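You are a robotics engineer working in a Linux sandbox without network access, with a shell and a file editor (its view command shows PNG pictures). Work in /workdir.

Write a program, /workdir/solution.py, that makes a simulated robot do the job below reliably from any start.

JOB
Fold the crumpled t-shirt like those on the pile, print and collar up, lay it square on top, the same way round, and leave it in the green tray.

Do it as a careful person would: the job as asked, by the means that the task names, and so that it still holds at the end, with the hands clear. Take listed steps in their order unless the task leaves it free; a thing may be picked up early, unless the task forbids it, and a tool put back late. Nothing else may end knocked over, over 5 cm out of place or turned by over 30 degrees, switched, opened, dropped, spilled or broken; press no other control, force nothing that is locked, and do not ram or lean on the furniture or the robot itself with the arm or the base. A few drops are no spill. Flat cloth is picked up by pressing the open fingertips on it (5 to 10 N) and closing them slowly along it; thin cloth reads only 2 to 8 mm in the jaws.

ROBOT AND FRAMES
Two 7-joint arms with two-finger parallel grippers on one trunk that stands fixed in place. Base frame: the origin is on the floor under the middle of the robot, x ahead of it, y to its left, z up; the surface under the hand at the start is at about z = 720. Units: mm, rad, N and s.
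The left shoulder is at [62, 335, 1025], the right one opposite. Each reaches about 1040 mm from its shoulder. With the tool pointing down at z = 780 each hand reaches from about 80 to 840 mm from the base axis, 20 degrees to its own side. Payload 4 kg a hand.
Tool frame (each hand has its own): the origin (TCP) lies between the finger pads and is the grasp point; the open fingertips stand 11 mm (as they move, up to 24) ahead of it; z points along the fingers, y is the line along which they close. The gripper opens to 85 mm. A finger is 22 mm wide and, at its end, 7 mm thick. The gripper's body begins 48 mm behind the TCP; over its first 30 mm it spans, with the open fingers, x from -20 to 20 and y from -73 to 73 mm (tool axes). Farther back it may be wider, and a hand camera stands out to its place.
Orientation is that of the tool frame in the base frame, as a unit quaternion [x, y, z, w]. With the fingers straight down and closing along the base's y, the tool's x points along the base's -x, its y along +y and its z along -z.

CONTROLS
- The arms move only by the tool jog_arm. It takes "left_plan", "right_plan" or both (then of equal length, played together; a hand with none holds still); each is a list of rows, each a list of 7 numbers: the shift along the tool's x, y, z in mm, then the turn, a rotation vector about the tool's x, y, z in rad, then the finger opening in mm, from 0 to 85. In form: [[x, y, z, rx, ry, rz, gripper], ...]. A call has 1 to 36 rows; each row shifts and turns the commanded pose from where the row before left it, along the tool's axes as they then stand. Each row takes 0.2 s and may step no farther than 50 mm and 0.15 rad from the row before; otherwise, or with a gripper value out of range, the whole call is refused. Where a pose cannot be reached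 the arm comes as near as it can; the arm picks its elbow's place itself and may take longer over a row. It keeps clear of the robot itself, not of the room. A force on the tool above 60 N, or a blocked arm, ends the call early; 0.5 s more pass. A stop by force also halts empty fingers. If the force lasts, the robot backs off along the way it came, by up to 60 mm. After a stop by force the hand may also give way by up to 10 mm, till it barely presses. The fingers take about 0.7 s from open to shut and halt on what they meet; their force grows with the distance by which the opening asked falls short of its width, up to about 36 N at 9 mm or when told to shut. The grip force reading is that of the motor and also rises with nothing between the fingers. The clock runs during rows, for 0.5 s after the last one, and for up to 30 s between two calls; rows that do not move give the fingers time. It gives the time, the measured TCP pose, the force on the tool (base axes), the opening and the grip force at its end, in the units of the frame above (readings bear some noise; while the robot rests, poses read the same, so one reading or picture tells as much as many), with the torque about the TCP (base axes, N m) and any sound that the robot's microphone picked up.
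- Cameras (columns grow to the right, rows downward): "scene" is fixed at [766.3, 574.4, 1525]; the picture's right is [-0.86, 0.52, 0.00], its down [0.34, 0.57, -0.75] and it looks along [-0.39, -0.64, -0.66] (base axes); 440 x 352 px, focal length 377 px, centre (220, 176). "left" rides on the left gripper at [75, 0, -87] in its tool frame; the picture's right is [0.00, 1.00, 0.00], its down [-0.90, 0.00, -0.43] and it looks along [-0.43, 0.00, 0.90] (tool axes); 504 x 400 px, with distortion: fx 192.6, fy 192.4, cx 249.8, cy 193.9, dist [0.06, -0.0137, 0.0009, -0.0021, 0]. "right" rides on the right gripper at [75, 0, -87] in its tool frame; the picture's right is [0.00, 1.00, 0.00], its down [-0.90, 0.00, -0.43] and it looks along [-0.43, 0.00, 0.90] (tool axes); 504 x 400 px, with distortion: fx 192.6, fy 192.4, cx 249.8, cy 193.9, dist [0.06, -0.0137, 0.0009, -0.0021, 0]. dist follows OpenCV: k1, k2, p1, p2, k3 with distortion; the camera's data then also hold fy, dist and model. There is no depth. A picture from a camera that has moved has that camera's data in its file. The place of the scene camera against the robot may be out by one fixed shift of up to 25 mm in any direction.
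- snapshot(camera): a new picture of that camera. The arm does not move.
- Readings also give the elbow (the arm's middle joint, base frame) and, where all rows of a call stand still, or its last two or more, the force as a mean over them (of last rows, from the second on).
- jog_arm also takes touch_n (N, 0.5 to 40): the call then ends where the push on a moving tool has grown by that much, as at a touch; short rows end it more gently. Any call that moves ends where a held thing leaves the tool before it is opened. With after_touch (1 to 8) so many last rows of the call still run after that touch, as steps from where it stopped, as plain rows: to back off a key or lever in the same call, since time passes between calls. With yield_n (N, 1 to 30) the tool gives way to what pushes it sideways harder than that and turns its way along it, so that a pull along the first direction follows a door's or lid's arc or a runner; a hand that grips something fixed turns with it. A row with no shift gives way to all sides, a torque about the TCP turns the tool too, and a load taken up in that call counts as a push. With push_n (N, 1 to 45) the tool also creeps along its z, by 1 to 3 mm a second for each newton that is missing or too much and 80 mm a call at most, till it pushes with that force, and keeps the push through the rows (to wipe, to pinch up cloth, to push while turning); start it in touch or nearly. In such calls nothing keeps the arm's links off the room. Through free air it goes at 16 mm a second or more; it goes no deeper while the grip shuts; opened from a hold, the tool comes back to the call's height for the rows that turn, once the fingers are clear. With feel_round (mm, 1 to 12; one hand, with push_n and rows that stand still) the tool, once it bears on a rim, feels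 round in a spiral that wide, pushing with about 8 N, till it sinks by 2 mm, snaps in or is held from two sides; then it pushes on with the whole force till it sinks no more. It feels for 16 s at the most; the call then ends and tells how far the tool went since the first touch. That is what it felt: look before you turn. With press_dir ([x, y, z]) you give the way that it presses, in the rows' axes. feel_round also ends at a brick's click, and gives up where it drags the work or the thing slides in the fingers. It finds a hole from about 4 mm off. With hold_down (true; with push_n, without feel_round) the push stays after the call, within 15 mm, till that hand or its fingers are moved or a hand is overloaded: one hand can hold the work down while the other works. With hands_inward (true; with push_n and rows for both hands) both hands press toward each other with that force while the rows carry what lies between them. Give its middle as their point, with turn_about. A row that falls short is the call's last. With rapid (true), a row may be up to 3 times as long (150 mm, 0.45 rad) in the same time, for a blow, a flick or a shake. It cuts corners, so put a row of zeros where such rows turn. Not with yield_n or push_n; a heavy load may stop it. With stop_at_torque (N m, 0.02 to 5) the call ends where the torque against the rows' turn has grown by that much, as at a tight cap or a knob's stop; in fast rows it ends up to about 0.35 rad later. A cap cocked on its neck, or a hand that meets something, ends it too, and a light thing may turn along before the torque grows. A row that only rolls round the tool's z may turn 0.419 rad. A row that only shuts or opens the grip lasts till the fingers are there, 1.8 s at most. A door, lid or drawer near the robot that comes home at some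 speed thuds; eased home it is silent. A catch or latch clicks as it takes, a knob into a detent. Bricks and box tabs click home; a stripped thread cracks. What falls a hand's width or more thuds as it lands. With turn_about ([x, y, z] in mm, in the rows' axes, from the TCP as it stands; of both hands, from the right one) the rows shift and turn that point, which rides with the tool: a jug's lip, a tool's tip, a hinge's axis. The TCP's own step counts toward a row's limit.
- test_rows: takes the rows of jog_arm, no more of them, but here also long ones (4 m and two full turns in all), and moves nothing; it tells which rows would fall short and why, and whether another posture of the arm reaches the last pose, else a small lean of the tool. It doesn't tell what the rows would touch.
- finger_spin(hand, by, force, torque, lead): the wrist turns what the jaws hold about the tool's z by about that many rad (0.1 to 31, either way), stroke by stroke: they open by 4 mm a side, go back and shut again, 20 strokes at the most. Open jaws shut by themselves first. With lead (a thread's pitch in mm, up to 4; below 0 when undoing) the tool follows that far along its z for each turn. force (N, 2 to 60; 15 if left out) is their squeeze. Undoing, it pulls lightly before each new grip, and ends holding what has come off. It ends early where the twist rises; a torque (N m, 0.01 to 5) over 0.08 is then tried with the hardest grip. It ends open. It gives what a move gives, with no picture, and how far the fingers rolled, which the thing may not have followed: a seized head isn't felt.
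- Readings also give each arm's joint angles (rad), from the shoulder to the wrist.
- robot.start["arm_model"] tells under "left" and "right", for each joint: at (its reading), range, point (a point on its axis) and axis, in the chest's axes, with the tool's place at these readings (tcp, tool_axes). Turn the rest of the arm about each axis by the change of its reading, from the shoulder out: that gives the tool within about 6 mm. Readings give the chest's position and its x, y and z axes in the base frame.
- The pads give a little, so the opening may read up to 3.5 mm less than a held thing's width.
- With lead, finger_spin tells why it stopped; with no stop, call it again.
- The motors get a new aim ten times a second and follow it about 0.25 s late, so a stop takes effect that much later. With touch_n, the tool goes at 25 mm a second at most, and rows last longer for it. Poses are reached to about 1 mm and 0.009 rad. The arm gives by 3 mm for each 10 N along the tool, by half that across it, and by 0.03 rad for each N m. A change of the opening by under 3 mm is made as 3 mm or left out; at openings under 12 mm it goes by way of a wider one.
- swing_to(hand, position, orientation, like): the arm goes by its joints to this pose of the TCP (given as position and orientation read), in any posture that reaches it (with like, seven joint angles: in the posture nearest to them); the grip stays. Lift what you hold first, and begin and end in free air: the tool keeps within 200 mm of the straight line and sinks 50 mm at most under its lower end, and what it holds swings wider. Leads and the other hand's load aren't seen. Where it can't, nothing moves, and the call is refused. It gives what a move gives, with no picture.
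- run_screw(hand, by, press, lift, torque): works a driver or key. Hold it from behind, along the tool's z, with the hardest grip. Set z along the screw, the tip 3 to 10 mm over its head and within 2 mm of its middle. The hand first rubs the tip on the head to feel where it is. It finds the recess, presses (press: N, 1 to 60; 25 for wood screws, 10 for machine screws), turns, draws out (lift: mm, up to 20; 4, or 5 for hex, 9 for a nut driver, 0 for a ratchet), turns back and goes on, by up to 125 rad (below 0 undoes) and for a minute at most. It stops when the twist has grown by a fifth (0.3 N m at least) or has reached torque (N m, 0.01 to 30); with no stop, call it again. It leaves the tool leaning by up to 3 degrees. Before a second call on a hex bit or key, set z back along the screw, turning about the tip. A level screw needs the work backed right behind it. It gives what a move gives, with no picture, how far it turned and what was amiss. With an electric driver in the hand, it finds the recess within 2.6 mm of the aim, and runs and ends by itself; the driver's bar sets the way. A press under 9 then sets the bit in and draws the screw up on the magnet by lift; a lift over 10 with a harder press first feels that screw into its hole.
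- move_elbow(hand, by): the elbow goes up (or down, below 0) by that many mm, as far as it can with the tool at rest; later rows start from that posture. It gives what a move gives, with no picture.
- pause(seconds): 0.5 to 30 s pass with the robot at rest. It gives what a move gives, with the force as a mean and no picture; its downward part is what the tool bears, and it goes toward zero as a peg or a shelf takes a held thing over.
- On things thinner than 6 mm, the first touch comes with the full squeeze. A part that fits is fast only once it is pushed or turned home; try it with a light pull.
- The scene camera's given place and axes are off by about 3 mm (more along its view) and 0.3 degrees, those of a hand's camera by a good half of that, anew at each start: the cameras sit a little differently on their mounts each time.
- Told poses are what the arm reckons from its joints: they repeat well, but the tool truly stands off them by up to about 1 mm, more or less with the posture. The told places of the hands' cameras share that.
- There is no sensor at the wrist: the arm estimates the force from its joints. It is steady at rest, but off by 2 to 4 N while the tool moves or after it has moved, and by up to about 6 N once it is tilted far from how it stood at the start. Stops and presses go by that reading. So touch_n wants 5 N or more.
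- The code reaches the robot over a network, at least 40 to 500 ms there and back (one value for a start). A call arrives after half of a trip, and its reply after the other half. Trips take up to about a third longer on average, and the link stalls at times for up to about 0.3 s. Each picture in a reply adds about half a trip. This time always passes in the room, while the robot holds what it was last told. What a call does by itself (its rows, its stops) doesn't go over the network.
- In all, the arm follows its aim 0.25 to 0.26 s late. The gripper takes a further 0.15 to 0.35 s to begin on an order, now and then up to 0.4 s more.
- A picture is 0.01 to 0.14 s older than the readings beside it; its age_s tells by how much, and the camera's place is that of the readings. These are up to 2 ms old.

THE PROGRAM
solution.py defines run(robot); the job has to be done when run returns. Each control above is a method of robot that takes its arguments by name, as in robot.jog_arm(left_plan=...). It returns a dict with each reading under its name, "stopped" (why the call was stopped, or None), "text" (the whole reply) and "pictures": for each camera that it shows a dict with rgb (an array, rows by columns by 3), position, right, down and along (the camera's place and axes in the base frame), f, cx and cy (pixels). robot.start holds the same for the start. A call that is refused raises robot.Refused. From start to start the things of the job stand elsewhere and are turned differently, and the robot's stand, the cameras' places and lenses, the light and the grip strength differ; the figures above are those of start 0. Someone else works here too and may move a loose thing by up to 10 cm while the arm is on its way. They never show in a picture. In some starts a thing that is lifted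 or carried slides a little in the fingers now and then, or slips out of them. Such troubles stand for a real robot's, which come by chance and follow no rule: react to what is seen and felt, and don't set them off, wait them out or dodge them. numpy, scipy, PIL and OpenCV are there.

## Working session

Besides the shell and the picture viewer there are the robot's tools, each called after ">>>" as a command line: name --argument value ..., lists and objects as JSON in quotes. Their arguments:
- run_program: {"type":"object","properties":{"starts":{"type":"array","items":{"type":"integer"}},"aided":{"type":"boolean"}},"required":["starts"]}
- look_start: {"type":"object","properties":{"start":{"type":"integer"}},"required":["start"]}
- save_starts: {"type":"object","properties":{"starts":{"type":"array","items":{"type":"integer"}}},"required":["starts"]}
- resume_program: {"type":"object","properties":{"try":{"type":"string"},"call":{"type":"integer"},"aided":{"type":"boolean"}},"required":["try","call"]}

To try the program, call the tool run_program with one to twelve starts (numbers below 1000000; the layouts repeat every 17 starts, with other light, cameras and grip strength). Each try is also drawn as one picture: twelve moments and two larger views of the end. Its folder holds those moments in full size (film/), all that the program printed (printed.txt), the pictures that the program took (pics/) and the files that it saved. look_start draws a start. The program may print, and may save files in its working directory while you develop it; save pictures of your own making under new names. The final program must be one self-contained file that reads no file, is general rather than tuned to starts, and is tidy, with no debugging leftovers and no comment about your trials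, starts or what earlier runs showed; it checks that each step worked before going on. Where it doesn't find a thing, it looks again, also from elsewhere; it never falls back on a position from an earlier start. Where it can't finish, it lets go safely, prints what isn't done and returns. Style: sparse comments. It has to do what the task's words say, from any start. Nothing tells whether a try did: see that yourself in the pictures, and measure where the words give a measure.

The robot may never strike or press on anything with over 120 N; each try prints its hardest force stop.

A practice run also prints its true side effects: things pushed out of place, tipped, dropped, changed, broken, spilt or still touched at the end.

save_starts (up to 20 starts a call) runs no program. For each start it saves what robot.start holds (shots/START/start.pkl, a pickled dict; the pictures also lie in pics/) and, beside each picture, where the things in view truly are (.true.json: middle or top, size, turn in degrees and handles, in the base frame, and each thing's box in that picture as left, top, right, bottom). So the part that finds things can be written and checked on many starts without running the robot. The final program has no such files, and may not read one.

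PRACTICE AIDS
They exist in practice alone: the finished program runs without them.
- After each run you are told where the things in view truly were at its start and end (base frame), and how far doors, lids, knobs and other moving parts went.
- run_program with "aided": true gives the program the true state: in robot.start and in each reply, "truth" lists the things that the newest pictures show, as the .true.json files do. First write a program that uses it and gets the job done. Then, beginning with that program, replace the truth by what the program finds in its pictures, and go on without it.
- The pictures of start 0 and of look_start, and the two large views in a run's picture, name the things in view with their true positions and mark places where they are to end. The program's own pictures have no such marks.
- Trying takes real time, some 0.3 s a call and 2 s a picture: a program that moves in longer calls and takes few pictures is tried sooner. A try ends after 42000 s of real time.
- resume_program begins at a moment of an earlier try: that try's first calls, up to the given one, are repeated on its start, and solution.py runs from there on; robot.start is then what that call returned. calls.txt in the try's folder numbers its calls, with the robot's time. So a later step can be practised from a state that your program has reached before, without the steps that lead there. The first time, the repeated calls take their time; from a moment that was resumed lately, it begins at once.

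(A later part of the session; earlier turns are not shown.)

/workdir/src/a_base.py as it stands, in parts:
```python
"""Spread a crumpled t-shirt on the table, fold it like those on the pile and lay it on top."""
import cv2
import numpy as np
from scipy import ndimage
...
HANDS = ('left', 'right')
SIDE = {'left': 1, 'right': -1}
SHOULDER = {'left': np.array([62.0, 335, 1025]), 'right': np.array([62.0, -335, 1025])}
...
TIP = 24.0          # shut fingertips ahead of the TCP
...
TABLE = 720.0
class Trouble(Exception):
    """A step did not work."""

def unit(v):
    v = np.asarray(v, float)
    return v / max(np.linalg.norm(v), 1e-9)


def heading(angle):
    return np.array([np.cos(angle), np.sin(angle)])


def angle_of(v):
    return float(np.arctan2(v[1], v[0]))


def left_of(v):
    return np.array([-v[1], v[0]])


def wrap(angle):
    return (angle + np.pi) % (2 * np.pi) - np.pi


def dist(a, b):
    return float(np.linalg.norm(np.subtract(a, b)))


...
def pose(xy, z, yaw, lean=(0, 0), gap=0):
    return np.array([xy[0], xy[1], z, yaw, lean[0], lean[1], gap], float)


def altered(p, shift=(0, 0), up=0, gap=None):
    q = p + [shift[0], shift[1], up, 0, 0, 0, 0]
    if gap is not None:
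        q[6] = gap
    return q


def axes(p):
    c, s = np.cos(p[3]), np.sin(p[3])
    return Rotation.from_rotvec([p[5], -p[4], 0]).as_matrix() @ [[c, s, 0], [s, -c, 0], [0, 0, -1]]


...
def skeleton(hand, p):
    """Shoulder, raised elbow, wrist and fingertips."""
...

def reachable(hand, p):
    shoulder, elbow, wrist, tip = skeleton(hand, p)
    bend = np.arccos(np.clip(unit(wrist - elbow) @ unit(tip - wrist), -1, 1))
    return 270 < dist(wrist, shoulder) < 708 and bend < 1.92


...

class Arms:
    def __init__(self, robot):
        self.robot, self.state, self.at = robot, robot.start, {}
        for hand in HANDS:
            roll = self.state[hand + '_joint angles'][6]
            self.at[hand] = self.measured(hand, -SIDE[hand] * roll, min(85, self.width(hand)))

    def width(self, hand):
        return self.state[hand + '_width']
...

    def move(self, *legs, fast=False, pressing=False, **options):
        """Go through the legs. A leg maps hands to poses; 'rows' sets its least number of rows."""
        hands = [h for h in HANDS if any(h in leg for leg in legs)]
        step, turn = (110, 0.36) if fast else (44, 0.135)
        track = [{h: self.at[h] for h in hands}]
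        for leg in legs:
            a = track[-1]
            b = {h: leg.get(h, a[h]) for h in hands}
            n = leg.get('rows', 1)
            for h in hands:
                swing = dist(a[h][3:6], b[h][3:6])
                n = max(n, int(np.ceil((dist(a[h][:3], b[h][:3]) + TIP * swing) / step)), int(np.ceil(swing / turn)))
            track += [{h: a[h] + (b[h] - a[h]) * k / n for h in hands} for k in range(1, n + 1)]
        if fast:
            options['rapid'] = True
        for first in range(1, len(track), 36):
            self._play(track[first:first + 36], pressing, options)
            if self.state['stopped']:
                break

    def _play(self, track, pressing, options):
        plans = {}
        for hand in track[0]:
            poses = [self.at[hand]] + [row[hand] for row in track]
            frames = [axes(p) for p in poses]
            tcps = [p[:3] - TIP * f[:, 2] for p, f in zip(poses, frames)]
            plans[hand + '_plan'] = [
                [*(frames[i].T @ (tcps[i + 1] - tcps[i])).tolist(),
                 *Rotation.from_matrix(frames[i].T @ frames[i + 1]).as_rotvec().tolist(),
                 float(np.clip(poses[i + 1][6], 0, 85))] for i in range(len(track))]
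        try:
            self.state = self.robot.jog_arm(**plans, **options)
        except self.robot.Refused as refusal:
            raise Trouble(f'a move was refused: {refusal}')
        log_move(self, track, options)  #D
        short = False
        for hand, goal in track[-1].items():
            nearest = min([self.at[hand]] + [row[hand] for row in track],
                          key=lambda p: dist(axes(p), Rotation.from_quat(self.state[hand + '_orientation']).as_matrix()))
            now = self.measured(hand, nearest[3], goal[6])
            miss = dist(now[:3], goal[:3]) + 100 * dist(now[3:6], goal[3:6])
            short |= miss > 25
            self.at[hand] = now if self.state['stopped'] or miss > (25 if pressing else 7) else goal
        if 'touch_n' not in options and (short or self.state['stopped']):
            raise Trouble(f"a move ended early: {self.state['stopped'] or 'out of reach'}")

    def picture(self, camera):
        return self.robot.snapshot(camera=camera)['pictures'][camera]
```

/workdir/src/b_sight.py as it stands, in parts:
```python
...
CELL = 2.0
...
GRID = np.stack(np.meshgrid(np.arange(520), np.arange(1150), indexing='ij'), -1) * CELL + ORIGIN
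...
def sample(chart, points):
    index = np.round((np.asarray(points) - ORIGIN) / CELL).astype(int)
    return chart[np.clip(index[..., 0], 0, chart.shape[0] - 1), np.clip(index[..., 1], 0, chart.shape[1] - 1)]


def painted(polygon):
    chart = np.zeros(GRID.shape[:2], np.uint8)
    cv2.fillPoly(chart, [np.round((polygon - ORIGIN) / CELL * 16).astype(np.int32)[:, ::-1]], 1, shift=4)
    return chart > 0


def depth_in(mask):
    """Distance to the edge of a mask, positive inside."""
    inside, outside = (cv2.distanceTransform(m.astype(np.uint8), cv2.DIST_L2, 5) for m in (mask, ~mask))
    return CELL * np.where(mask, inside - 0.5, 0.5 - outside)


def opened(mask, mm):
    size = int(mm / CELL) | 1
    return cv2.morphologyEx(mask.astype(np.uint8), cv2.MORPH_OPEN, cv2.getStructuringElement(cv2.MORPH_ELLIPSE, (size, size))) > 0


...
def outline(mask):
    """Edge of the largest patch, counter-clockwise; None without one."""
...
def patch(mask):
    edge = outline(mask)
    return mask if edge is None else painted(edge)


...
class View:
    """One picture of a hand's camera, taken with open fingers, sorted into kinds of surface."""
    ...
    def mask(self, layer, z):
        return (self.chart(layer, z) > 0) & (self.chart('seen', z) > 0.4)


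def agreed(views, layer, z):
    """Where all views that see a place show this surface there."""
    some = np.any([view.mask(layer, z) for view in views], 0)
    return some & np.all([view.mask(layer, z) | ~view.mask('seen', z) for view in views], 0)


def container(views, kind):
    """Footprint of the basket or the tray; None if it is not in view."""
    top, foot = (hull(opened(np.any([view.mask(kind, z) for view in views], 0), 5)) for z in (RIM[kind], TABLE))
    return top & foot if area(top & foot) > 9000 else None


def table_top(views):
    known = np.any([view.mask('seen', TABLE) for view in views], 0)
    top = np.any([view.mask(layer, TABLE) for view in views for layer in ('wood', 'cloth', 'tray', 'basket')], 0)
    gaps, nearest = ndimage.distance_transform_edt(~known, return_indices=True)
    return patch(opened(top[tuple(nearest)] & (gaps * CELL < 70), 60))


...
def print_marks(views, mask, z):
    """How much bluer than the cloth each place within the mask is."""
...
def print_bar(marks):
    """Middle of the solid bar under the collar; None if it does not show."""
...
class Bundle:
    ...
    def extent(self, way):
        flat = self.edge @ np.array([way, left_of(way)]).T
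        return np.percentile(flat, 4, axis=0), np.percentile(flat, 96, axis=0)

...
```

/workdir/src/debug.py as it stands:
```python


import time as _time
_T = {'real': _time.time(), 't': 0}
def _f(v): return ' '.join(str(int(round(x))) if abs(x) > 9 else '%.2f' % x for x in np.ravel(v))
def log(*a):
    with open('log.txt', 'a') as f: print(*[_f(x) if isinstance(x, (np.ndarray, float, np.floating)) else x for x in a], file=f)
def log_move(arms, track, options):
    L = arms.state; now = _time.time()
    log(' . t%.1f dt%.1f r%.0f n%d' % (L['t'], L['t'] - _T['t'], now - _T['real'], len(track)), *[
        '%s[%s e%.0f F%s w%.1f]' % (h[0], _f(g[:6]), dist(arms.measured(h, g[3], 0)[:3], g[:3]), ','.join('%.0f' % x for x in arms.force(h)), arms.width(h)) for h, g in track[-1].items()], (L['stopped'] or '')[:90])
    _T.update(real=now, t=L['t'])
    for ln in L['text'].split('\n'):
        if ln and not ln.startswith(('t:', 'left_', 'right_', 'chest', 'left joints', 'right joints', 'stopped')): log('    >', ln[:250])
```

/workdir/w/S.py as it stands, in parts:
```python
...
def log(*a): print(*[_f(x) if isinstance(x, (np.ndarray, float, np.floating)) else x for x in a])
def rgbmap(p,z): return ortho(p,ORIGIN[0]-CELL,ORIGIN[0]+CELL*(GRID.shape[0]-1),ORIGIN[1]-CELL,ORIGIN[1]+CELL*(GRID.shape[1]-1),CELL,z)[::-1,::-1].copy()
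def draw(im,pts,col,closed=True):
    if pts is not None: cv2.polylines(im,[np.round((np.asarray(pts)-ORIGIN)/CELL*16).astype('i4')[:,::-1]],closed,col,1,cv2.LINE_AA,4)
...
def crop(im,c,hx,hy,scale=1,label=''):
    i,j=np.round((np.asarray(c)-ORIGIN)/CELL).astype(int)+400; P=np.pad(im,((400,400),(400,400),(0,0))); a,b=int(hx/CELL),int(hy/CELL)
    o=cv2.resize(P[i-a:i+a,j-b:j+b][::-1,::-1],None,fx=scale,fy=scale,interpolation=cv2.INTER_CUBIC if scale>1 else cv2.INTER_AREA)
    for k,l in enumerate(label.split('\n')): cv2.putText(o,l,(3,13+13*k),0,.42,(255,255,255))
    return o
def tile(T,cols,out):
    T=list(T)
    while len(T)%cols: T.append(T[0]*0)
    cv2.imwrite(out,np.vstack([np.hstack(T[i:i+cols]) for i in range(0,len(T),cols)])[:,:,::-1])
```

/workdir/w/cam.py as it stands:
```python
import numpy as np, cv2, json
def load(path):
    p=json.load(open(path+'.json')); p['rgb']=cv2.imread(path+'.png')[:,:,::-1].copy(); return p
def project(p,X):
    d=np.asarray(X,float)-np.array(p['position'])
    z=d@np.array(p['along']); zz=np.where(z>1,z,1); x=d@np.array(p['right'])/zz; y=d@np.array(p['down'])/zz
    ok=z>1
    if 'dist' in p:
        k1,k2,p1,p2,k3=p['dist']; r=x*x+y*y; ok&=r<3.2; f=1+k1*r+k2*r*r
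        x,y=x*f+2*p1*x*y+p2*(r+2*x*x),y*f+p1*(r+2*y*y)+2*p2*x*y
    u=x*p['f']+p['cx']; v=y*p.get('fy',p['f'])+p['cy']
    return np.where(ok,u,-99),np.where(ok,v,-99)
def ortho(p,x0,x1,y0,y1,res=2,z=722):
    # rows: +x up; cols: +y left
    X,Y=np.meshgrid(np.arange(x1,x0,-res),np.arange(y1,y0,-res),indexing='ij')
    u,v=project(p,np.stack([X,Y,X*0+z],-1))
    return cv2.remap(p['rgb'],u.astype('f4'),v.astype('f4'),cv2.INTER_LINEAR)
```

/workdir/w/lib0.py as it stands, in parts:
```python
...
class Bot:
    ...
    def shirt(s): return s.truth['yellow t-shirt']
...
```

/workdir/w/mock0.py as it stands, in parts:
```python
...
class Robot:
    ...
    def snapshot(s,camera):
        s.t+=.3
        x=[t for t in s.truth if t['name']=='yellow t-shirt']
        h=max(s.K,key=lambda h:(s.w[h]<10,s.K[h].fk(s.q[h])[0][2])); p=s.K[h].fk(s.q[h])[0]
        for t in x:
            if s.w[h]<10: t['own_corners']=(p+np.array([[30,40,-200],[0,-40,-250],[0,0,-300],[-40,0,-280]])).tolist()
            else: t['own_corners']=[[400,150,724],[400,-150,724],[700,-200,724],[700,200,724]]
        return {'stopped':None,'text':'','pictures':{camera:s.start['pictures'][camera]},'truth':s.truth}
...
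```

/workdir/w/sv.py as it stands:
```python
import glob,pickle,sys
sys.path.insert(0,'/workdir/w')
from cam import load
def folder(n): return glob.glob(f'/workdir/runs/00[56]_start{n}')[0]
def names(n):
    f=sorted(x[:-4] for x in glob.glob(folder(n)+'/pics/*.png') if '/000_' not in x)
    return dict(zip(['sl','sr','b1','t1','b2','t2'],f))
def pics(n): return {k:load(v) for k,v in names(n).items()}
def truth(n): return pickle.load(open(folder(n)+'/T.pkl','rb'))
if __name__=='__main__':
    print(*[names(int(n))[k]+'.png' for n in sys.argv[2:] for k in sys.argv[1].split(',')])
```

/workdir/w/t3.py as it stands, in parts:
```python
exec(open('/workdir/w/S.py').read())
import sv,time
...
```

View /workdir/w/m0.png

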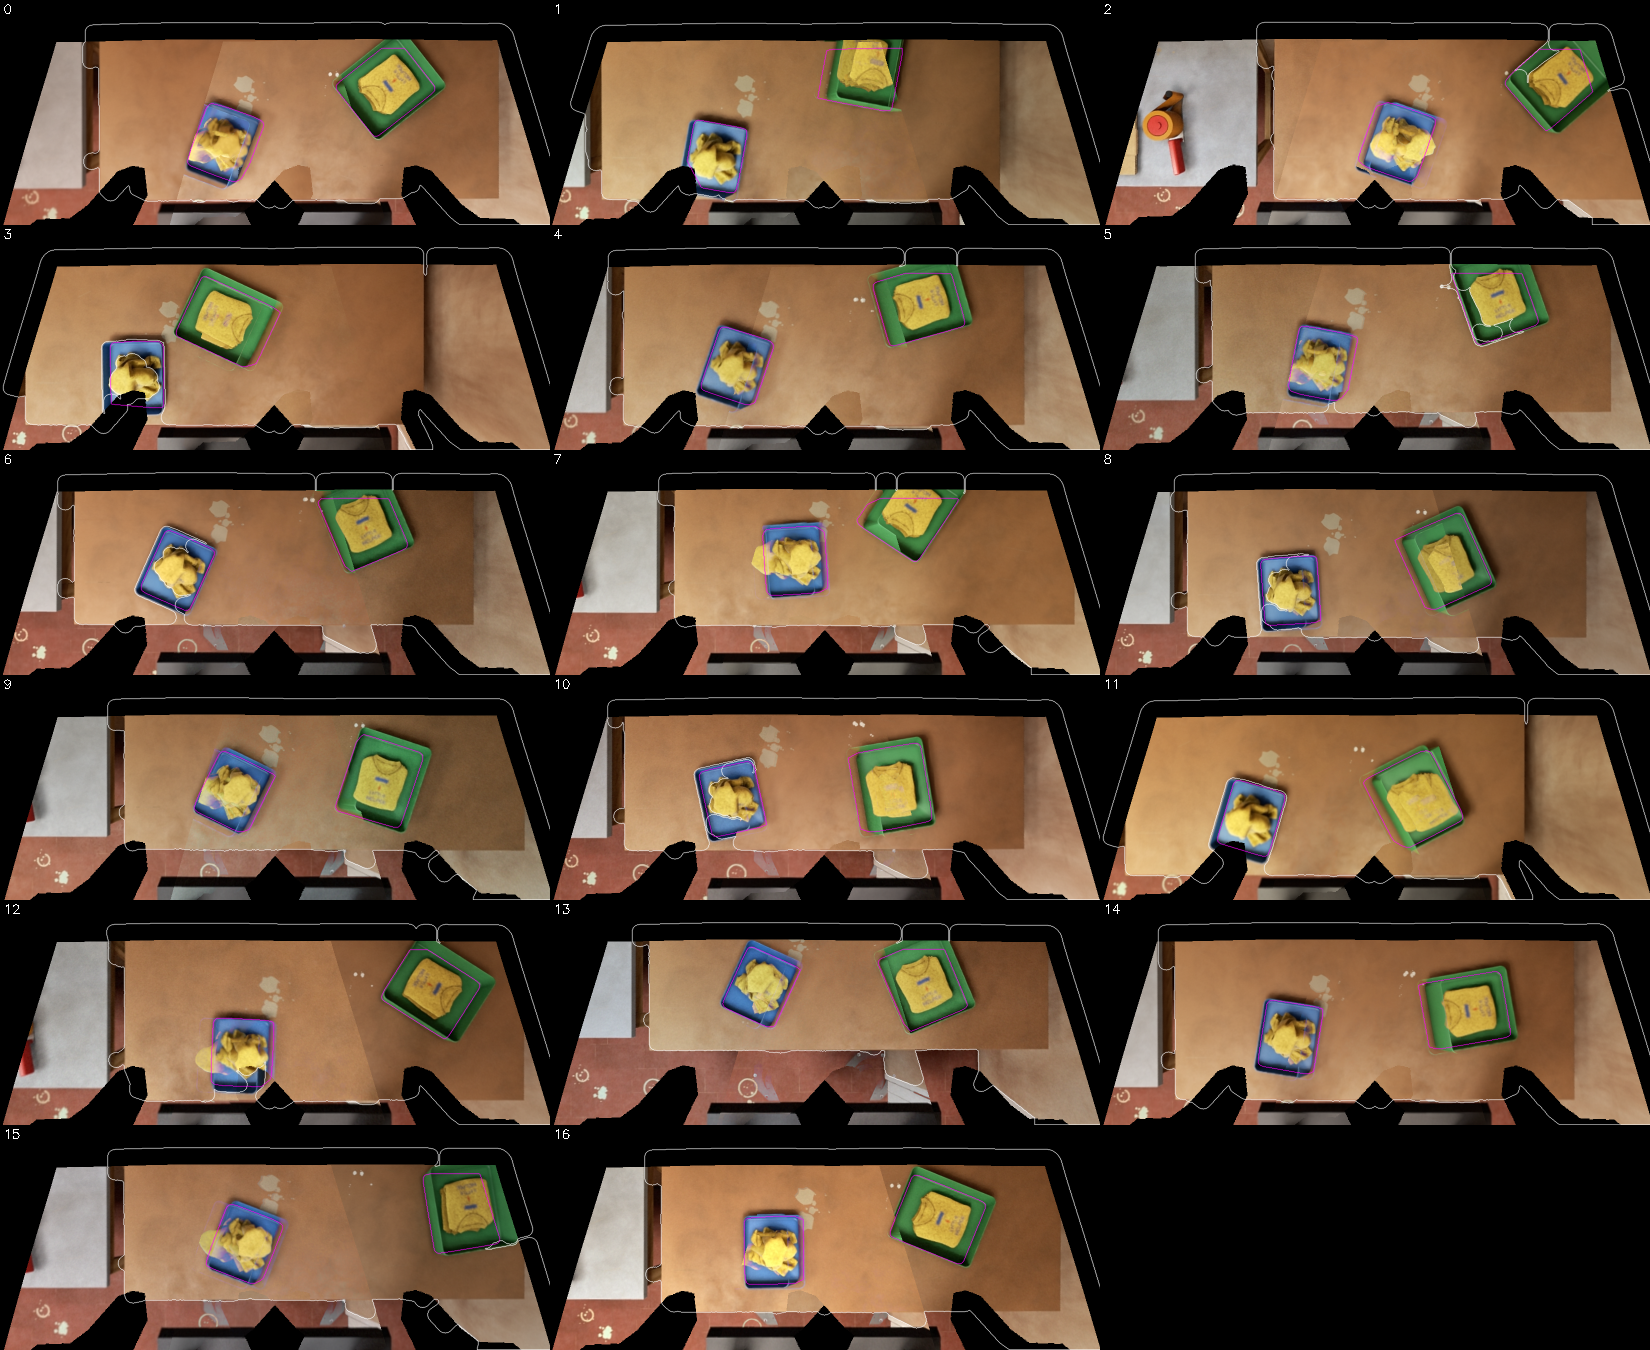

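View /workdir/w/m1.png

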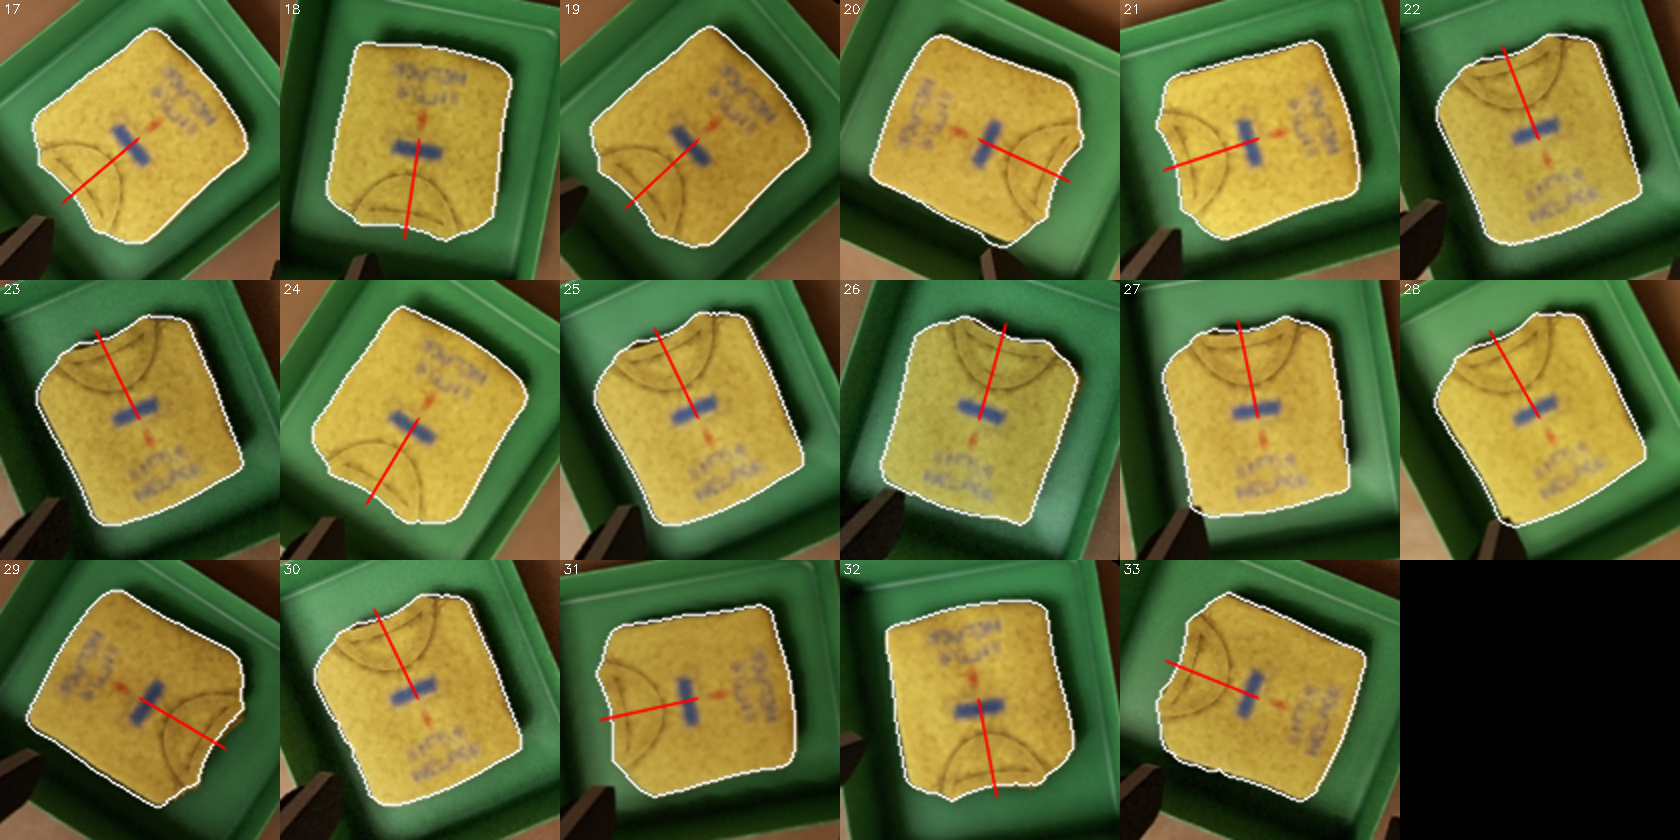

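```bash
cd /workdir && python3 - <<'E'
import re
s=open('src/a_base.py').read()
a=s.index('def reachable'); b=s.index('class Arms:')
s=s[:a]+'''def camera_of(p):
    return p[:3] + axes(p) @ [85, 0, -111]


def reachable(hand, p):
    shoulder, elbow, wrist, tip = skeleton(hand, p)
    bend = np.arccos(np.clip(unit(wrist - elbow) @ unit(tip - wrist), -1, 1))
    return 260 < dist(wrist, shoulder) < 708 and bend < 1.92


def outward(hand, xy):
    return unit(np.asarray(xy)[:2] - SHOULDER[hand][:2])


def leaned(hand, p):
    """The pose with the least added lean that the arm reaches."""
    for tilt in np.arange(0, 1.25, 0.03):
        q = altered(p, lean=tilt * outward(hand, p))
        if reachable(hand, q):
            return q
    raise Trouble(f'the {hand} hand does not reach {np.round(p[:3])}')


def twist(hand, xy, yaw):
    """How far the last joint is from the middle of its range."""
    return abs(yaw - angle_of(outward(hand, xy)))


def arm_gap(poses):
    """Room between the two arms."""
    t = np.linspace(0, 1, 9)
    radii = np.append(np.stack([t * 0 + 52, t * 0 + 48, np.interp(t, [0, 0.7, 0.8, 1], [58, 58, 45, 15])], 1), 45)
    balls = []
    for hand in HANDS:
        joints = skeleton(hand, poses[hand])
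        balls.append(np.vstack([*(joints[:-1] + t[:, None, None] * np.diff(joints, axis=0)), camera_of(poses[hand])]))
    return float((np.linalg.norm(balls[0][:, None] - balls[1], axis=2) - radii[:, None] - radii).min())


def settled(poses):
    """Both hands' poses, leaned as far as reach and the room between the arms demand."""
    apart = unit(poses['left'][:2] - poses['right'][:2])
    for tilt in np.arange(0, 0.7, 0.04):
        tried = {hand: leaned(hand, altered(poses[hand], lean=-SIDE[hand] * tilt * apart)) for hand in HANDS}
        if arm_gap(tried) > 20:
            return tried
    raise Trouble('the arms would meet')


def between(a, b, step, turn):
    """Evenly spaced poses from a to b."""
    rows = 1
    for hand in b:
        swing = dist(a[hand][3:6], b[hand][3:6])
        rows = max(rows, int(np.ceil((dist(a[hand][:3], b[hand][:3]) + TIP * swing) / step)), int(np.ceil(swing / turn)))
    return [{hand: a[hand] + (b[hand] - a[hand]) * k / rows for hand in b} for k in range(1, rows + 1)]


def route(start, legs):
    """Rows through the legs. A leg is a pace in mm a row and the poses of the hands that move."""
    rows = []
    for pace, goal in legs:
        goal = {**start, **goal}
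        rows += [settled(row) for row in between(start, goal, pace, 0.34)]
        start = goal
    return rows


'''+s[b:]
s=s.replace('''def altered(p, shift=(0, 0), up=0, gap=None):
    q = p + [shift[0], shift[1], up, 0, 0, 0, 0]''','''def altered(p, shift=(0, 0), up=0, turn=0, lean=(0, 0), gap=None):
    q = p + [shift[0], shift[1], up, turn, lean[0], lean[1], 0]''')
s=s.replace('''    return Rotation.from_rotvec([p[5], -p[4], 0]).as_matrix() @''','''    return cv2.Rodrigues(np.array([p[5], -p[4], 0.0]))[0] @''')
a=s.index('    def move(self'); b=s.index('    def _play')
s=s[:a]+'''    def go(self, *legs):
        self.play(route(self.at, legs), rapid=True)

    def play(self, rows, pressing=False, **options):
        step, turn = (140, 0.43) if options.get('rapid') else (46, 0.14)
        track = []
        for row in rows:
            track += between(track[-1] if track else self.at, row, step, turn)
        for first in range(0, len(track), 36):
            self._jog(track[first:first + 36], pressing, options)

'''+s[b:].replace('def _play','def _jog')
s=s.replace('''def left_of(v):
    return np.array([-v[1], v[0]])
''','''def left_of(v):
    return np.array([-v[1], v[0]])


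def frame_of(way):
    """Rows: this way and the way to its left."""
    return np.array([way, left_of(way)])
''')
s=s.replace('''def unit(v):
    v = np.asarray(v, float)
    return v / max(np.linalg.norm(v), 1e-9)''','''def unit(v):
    return np.divide(v, max(math.hypot(*v), 1e-9))''').replace("    return float(np.linalg.norm(np.subtract(a, b)))","    return math.dist(np.ravel(a), np.ravel(b))").replace('import cv2\n','import itertools\nimport math\n\nimport cv2\n')
s=s.replace('''    def picture(self, camera):
        return self.robot.snapshot(camera=camera)['pictures'][camera]''','''    def picture(self, camera):
        reply = self.robot.snapshot(camera=camera)
        log_snap(camera, reply)  #D
        return reply['pictures'][camera]''')
open('src/a_base.py','w').write(s)
s=open('src/b_sight.py').read()
s=s.replace('''    return patch(opened(top[tuple(nearest)] & (gaps * CELL < 70), 60))''','''    top = patch(opened(~opened(~top[tuple(nearest)], 24) & (gaps * CELL < 70), 60))
    x, y = GRID[..., 0], GRID[..., 1]
    near = np.median(np.where(top, x, np.inf).min(0)[np.abs(y[0]) < 450])
    left = np.percentile(np.where(top, y, -np.inf).max(1)[(x[:, 0] > near + 60) & (x[:, 0] < 780)], 20)
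    return (x > near) & (x < FAR) & (y < left)''').replace("RIM = {","FAR = 900.0         # the hands stay short of the wall behind the table\nRIM = {")
s=s.replace("self.edge @ np.array([way, left_of(way)]).T","self.edge @ frame_of(way).T")
open('src/b_sight.py','w').write(s)
E
cat > src/c_shirt.py <<'E'
# ---------------------------------------------------------------- the shirt's shape
# Shirt coordinates: from its middle toward the collar, and to the left of that.

HEM, ARMPIT, CUFF, SLEEVE = (-198, 138), (30, 138), (24, 178), (74, 222)
SHOULDER_TIP, NECK = (172, 119), (197, 48)
HALF_PATTERN = np.array([HEM, ARMPIT, CUFF, SLEEVE, SHOULDER_TIP, NECK, (185, 0)], float)
PATTERN = np.vstack([HALF_PATTERN * [1, -1], HALF_PATTERN[-2::-1]])
HOME = np.array([600.0, 0.0])
PATTERN_DEPTH = cv2.GaussianBlur(depth_in(painted(PATTERN + HOME)), (0, 0), 1.5)
PATTERN_SLOPE = np.stack(np.gradient(PATTERN_DEPTH, CELL), -1)
HOLDS = {'shoulders': (SHOULDER_TIP, (-0.93, -0.37)), 'hem': (HEM, (0.8, -0.6)), 'sleeves': (SLEEVE, (0, -1))}


def beads(ring, spacing):
    """Evenly spaced points on a counter-clockwise ring, and the inward way at each."""
    closed = np.vstack([ring, ring[:1]])
    run = np.append(0, np.cumsum(np.linalg.norm(np.diff(closed, axis=0), axis=1)))
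    marks = np.arange(0, run[-1], spacing)

    def at(shift):
        return np.stack([np.interp(marks + shift, run, column, period=run[-1]) for column in closed.T], 1)

    tangent = at(10) - at(-10)
    tangent /= np.maximum(np.linalg.norm(tangent, axis=1, keepdims=True), 1e-6)
    return (at(-3) + at(0) + at(3)) / 3, tangent[:, ::-1] * [-1, 1]


def likeness(points, inward):
    """For edge points in shirt coordinates: how well each lies on the pattern's edge, and how deep inside it."""
    depth = sample(PATTERN_DEPTH, points + HOME)
    facing = (sample(PATTERN_SLOPE, points + HOME) * inward).sum(-1) > 0.6
    return facing * np.clip(1.15 - np.abs(depth) / 20, 0, 1), depth


def fit_score(points, inward):
    match, depth = likeness(points, inward)
    return match.mean(-1) - 0.5 * (depth < -22).mean(-1)


def refined(edge, inward, centre, angle):
    for _ in range(12):
        frame = frame_of(heading(angle))
        points = (edge - centre) @ frame.T
        match, depth = likeness(points, inward @ frame.T)
        slope = sample(PATTERN_SLOPE, points + HOME)
        rates = np.column_stack([slope, (slope * points[:, ::-1] * [-1, 1]).sum(1) / 150])
        step = np.linalg.solve(rates.T * match @ rates + np.eye(3), rates.T @ (match * depth))
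        centre, angle = centre + step[:2] @ frame, angle + step[2] / 150
    frame = frame_of(heading(angle))
    return fit_score((edge - centre) @ frame.T, inward @ frame.T), centre, angle


class Shirt:
    """The cloth on the table, and the place of the flat pattern that explains most of its edge."""

    def __init__(self, views, mask):
        self.mask, self.depth = mask, depth_in(mask)
        self.middle = GRID[mask].mean(0)
        self.edge, self.inward = beads(outline(mask), 5)
        self.bar = print_bar(print_marks(views, mask, TABLE + 4))
        shifts = np.mgrid[-168:169:14, -168:169:14].reshape(2, -1).T
        guesses = []
        for angle in np.radians(np.arange(0, 360, 6)):
            frame = frame_of(heading(angle))
            scores = fit_score((self.edge[::4] - self.middle) @ frame.T + shifts[:, None], self.inward[::4] @ frame.T)
            guesses.append((scores.max(), self.middle - shifts[scores.argmax()] @ frame, angle))
        guesses.sort(key=lambda guess: -guess[0])
        self.score, self.centre, angle = max((refined(self.edge, self.inward, *guess[1:]) for guess in guesses[:14]),
                                             key=lambda fit: fit[0])
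        self.way = heading(angle)
        self.frame = frame_of(self.way)

    def place(self, point):
        return self.centre + np.asarray(point) @ self.frame

    def local(self, points):
        return (points - self.centre) @ self.frame.T

    def misfit(self, point, radius):
        """Mean distance of the pattern's edge round one of its points from the cloth's edge."""
        rim, _ = beads(PATTERN, 5)
        return float(np.abs(sample(self.depth, self.place(rim[np.linalg.norm(rim - point, axis=1) < radius]))).mean())

    def worst(self):
        """Greatest distance between the edges of the pattern and the cloth."""
        missing = -sample(self.depth, self.place(beads(PATTERN, 5)[0])).min()
        return float(max(missing, -sample(PATTERN_DEPTH, self.local(self.edge) + HOME).min()))

    def grip_at(self, point, inward, bite=20, **options):
        """A grip on the cloth's edge nearest to a point of the pattern."""
        inward = unit(inward) @ self.frame
        target = self.place(point) - 8 * inward
        return Grip(self.edge[np.linalg.norm(self.edge - target, axis=1).argmin()], inward, bite, **options)

    def grips(self, hold):
        point, inward = HOLDS[hold]
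        return [self.grip_at(np.multiply(point, [1, side]), np.multiply(inward, [1, side]), 22) for side in (1, -1)]

    def exposure(self, hold):
        return max(self.misfit(np.multiply(HOLDS[hold][0], [1, side]), 45) for side in (1, -1))

    def ends(self):
        """Grips at the two places of the edge that lie farthest apart."""
        spans = np.linalg.norm(self.edge[:, None] - self.edge, axis=2)
        return [tip_grip(self.mask, self.edge[i]) for i in np.unravel_index(spans.argmax(), spans.shape)]


def tip_grip(mask, tip, **options):
    points = GRID[mask]
    return Grip(tip, unit(points[np.linalg.norm(points - tip, axis=1) < 40].mean(0) - tip), 22, **options)


def loose_tips(mask, **options):
    """Grips on the parts that stick out farthest from a heap, best first."""
    edge, _ = beads(outline(mask), 5)
    reach = np.linalg.norm(edge - GRID[mask].mean(0), axis=1) - 0.7 * sample(depth_in(opened(mask, 100)), edge)
    peaks = np.flatnonzero(reach == ndimage.maximum_filter1d(reach, 15, mode='wrap'))
    return [tip_grip(mask, edge[i], **options) for i in sorted(peaks, key=lambda i: -reach[i])]
E
cat > src/d_plan.py <<'E'
# ---------------------------------------------------------------- planning
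# A station is (pace, the held points as x, y, z, how far they have turned since the pinch).

FAST, CARRY, SLOW = 110, 80, 36
PARK = {hand: pose((400, 400 * SIDE[hand]), 1080, 0, gap=85) for hand in HANDS}
STAGE_EDGE = np.array([(a * x, b * y) for x, y in ((235, 0), (225, 70), (205, 140), (140, 185), (74, 222), (0, 222))
                       for a in (1, -1) for b in (1, -1)], float)


class Grip:
    """A pinch `bite` mm inside an edge: one finger pins the cloth, the other sweeps the edge up to it."""

    def __init__(self, edge, inward, bite, thick=2, floor=TABLE, gap=None, swivel=1.6):
        self.point, self.inward, self.thick, self.swivel = edge + bite * inward, inward, thick, swivel
        self.gap, self.z = gap or min(bite + 20, 85), floor + thick - 2

    def opening(self, shut):
        """The open pose from which the fingers close to this one."""
        closing = axes(shut)[:, 1]
        shift = -self.gap / 2 * (closing[:2] @ self.inward) * closing
        return altered(shut, shift[:2], shift[2], gap=self.gap)

    def poses(self, hand, walls):
        """Costs and poses of the ways to pinch here; the hand leans for reach only about its closing line."""
        scoop = np.arcsin((self.thick - 2) / self.gap) * self.inward
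        for off, half_turns in itertools.product((0, 0.35, -0.35, 0.7, -0.7, 1.1, -1.1, 1.5), range(-2, 2)):
            yaw = angle_of(self.inward) + off + np.pi * (half_turns + 0.5)
            if abs(off) > self.swivel or twist(hand, self.point, yaw) > 2.55:
                continue
            sign = np.sign(heading(yaw) @ outward(hand, self.point))
            for tilt in np.arange(0, 0.75 if sign > 0 else 0.35, 0.05):
                shut = pose(self.point, self.z, yaw, scoop + sign * tilt * heading(yaw))
                if reachable(hand, shut) and reachable(hand, self.opening(shut)):
                    knuckles = self.opening(shut)[:2] + np.outer(np.linspace(-1, 1, 7), left_of(heading(yaw))) * (self.gap / 2 + 20)
                    if walls is None or sample(walls, knuckles).min() > 14:
                        yield abs(off) + tilt, shut
                    break


class Carry:
    """The best way to pinch at the grips and take them through the stations of one of the paths."""

    def __init__(self, at, grips, paths, walls):
        poses = {(hand, i): list(grip.poses(hand, walls)) for hand in HANDS for i, grip in enumerate(grips)}
        best = np.inf
        for hands, (path, extra) in itertools.product(itertools.permutations(HANDS, len(grips)), paths):
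            try:
                cost, shut, legs = self.tried(at, hands, path, poses)
            except Trouble:
                continue
            if cost + extra < best:
                best, self.grips, self.shut, self.legs = cost + extra, dict(zip(hands, grips)), shut, legs
        if best == np.inf:
            raise Trouble('the hands cannot make the move')
        log('carry', list(self.grips), best, *self.shut.values())  #D

    @staticmethod
    def tried(at, hands, path, poses):
        if len(hands) == 2:
            for _, points, _ in path:
                line = SIDE[hands[0]] * (points[0, :2] - points[1, :2])
                if unit(line) @ left_of(unit(points[:, :2].mean(0) + [300, 0])) < -0.45:
                    raise Trouble('the arms would cross')
        total, shut = 0, dict(PARK)
        for i, hand in enumerate(hands):
            options = []
            for cost, p in poses[hand, i]:
                wound = max(twist(hand, points[i], p[3] + turn) for _, points, turn in path)
                toward = unit(path[0][1][1 - i, :2] - p[:2]) @ heading(p[3]) if len(hands) == 2 else 0
                lean = leaned(hand, pose(path[-1][1][i], path[-1][1][i, 2], 0))[4:6]
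                under = max(0, -lean @ heading(p[3] + path[-1][2]))
                if wound < 2.55 and under < 0.35:
                    options.append((cost + 0.08 * abs(p[3] - at[hand][3]) + 0.15 * toward + under, p))
            if not options:
                raise Trouble('no pinch suits')
            cost, shut[hand] = min(options, key=lambda option: option[0])
            total += cost
        wanted, shut = shut, settled(shut)
        total += sum(5 * abs((shut[hand] - wanted[hand])[4:6] @ left_of(heading(shut[hand][3]))) for hand in hands)
        legs = [(pace, {hand: pose(points[i], points[i, 2], shut[hand][3] + turn) for i, hand in enumerate(hands)})
                for pace, points, turn in path]
        leans = [max(math.hypot(*p[4:6]) for p in settled({**PARK, **goal}).values()) for _, goal in legs]
        return total + 0.5 * max(leans) + leans[-1] + 0.15 * abs(path[-1][2]), shut, legs


def lay_path(grips, end, travel, turn, hang, floor=TABLE, drag=55, slack=0, rise=35):
    """Lift what hangs from the grips, turn it, and draw it out along `travel` till they are round `end`."""
    points = np.array([grip.point for grip in grips])
    middle = points.mean(0)
    spread = points - middle
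    taut = spread * (1 + slack / max(dist(points[0], points[-1]), 1))
    start, top = end - (hang + drag) * travel, floor + hang + rise

    def station(pace, centre, z, share, offsets=taut):
        return pace, np.column_stack([centre + offsets @ frame_of(heading(share * turn)), np.full(len(grips), z)]), share * turn

    path = [station(SLOW, middle, grips[0].z + 35, 0, spread), station(CARRY, middle, top, 0)]
    path += [station(CARRY, middle + k * (start - 20 * travel - middle), top, k) for k in (0.25, 0.5, 0.75, 1)]
    return path + [station(SLOW, start - 10 * travel, floor + hang + 10, 1),
                   station(SLOW, start + 0.3 * hang * travel, floor + 0.75 * hang, 1),
                   station(SLOW, end - 30 * travel, floor + 35, 1), station(SLOW, end, floor + 12, 1)]


def fold_path(grips, goals, landing):
    """Arcs that bring the grips over to their goals."""
    path = []
    for phase in np.linspace(0, np.pi, 9)[1:]:
        share = (1 - np.cos(phase)) / 2
        rows = [(*(grip.point + share * (goal - grip.point)),
                 grip.z + share * (landing - grip.z) + np.sin(phase) * (0.36 * dist(goal, grip.point) + 4))
                for grip, goal in zip(grips, goals)]
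        path.append((60, np.array(rows), 0))
    return path


def best_stage(room):
    """Cost, centre and long way of the best place to spread the shirt. `room` gives the clearance of points."""
    centres = np.mgrid[400:701:12, -300:421:12].reshape(2, -1).T
    found = []
    for angle in np.radians(np.arange(40, 141, 10)):
        frame = frame_of(heading(angle))
        cost = 3.0 * np.clip(12 - room(centres[:, None] + STAGE_EDGE @ frame).min(1), 0, None)
        for hand in HANDS:
            own = np.array([(205, 138), (205, -138), (74, 205), (74, -205), (-178, 120)]) * [SIDE[hand], 1]
            reach = np.linalg.norm(centres[:, None] + own @ frame - SHOULDER[hand][:2], axis=2)
            cost += 0.5 * np.clip(reach.max(1) - 670, 0, None) + np.clip(320 - reach.min(1), 0, None)
        cost += 40 * np.abs(angle - np.pi / 2 - np.arctan2(centres[:, 1], centres[:, 0] + 300))
        cost += 0.02 * np.linalg.norm(centres - [510, 0], axis=1)
        found.append((cost.min(), centres[cost.argmin()].astype(float), heading(angle)))
    return min(found, key=lambda stage: stage[0])


def arrange(table, tray, basket):
    """How far to slide the basket aside, and the centre and long way of the stage that this leaves."""
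    on_table, off_tray, off_basket = depth_in(table), -depth_in(tray), -depth_in(basket)
    fixed = np.minimum(on_table - 15, off_tray - 40)
    rim = outline(basket)[::5]
    shifts = [np.zeros(2)] + [np.array(shift, float) for shift in itertools.product((0, -70, 70, 140), (90, 160, 230, 300, 370))]
    options = []
    for shift in shifts:
        moved = rim + shift
        if shift.any() and (sample(on_table, moved).min() < 12 or sample(off_tray, moved).min() < 20
                            or not 340 < dist(moved.mean(0), SHOULDER['left'][:2]) < 660):
            continue
        cost, centre, way = best_stage(lambda points: np.minimum(sample(fixed, points), sample(off_basket, points - shift) - 40))
        options.append((cost + 15 * shift.any() + 0.03 * math.hypot(*shift), shift, centre, way))
    log('arrange', *[min(options, key=lambda option: option[0])[0], options[0][0]])  #D
    return min(options, key=lambda option: option[0])[1:]
E
cat > w/t4.py <<'E'
exec(open('/workdir/w/S.py').read())
import sv,time
A=[];B=[]
for n in range(17,34):
    P=sv.pics(n); T=sv.truth(n); V=[View(P['sl']),View(P['sr'])]
    top=table_top(V); b=container(V,'basket'); g=container(V,'tray'); t=time.time()
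    shift,c,way=arrange(top,g,b); log(n-17,shift,c,np.degrees(angle_of(way)),time.time()-t)
    im=np.maximum(rgbmap(P['sl'],720)*V[0].mask('seen',720)[...,None],rgbmap(P['sr'],720)*V[1].mask('seen',720)[...,None])
    draw(im,outline(top),(255,255,255)); draw(im,outline(b)+shift,(0,255,255)); draw(im,c+PATTERN@frame_of(way),(255,255,255));draw(im,c+PATTERN@frame_of(-way),(0,0,0))
    A.append(crop(im,(550,100),400,850,.5,str(n-17)))
    W=[View(P['b1']),View(P['b2'])]; m=patch(opened(agreed(W,'cloth',732)&container(W,'basket'),8)); im=rgbmap(P['b1'],732); draw(im,outline(m),(255,255,255))
    for i,gr in enumerate(loose_tips(m)[:3]): draw(im,[gr.point,gr.point-40*gr.inward],(255,0,0) if i==0 else (0,0,0),False)
    B.append(crop(im,GRID[m].mean(0),140,140,2,str(n)))
tile(A,4,'w/m0.png'); tile(B[:12],6,'w/m1.png')
E
python3 w/t4.py
```

```text
arrange 46 184
0 140 230 496 12 90 0.16
arrange 201 241
1 0.00 300 580 312 90 0.18
arrange 39 89
2 70 90 496 0.00 90 0.14
arrange 175 175
3 0.00 0.00 568 -300 90 0.13
arrange 55 193
4 0.00 160 484 36 90 0.18
arrange 42 216
5 0.00 230 496 0.00 90 0.13
arrange 99 151
6 0.00 90 544 48 90 0.14
arrange 91 91
7 0.00 0.00 556 120 100 0.18
arrange 154 224
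8 0.00 300 544 192 100 0.15
arrange 120 120
9 0.00 0.00 544 144 90 0.11
arrange 144 230
10 0.00 230 556 180 100 0.14
arrange 183 183
11 0.00 0.00 508 -156 100 0.14
arrange 45 197
12 0.00 300 496 0.00 90 0.13
arrange 207 216
13 0.00 230 640 48 90 0.11
arrange 93 226
14 140 160 508 96 90 0.22
arrange 102 104
15 70 300 544 0.00 90 0.15
arrange 55 139
16 0.00 230 508 24 90 0.20
```

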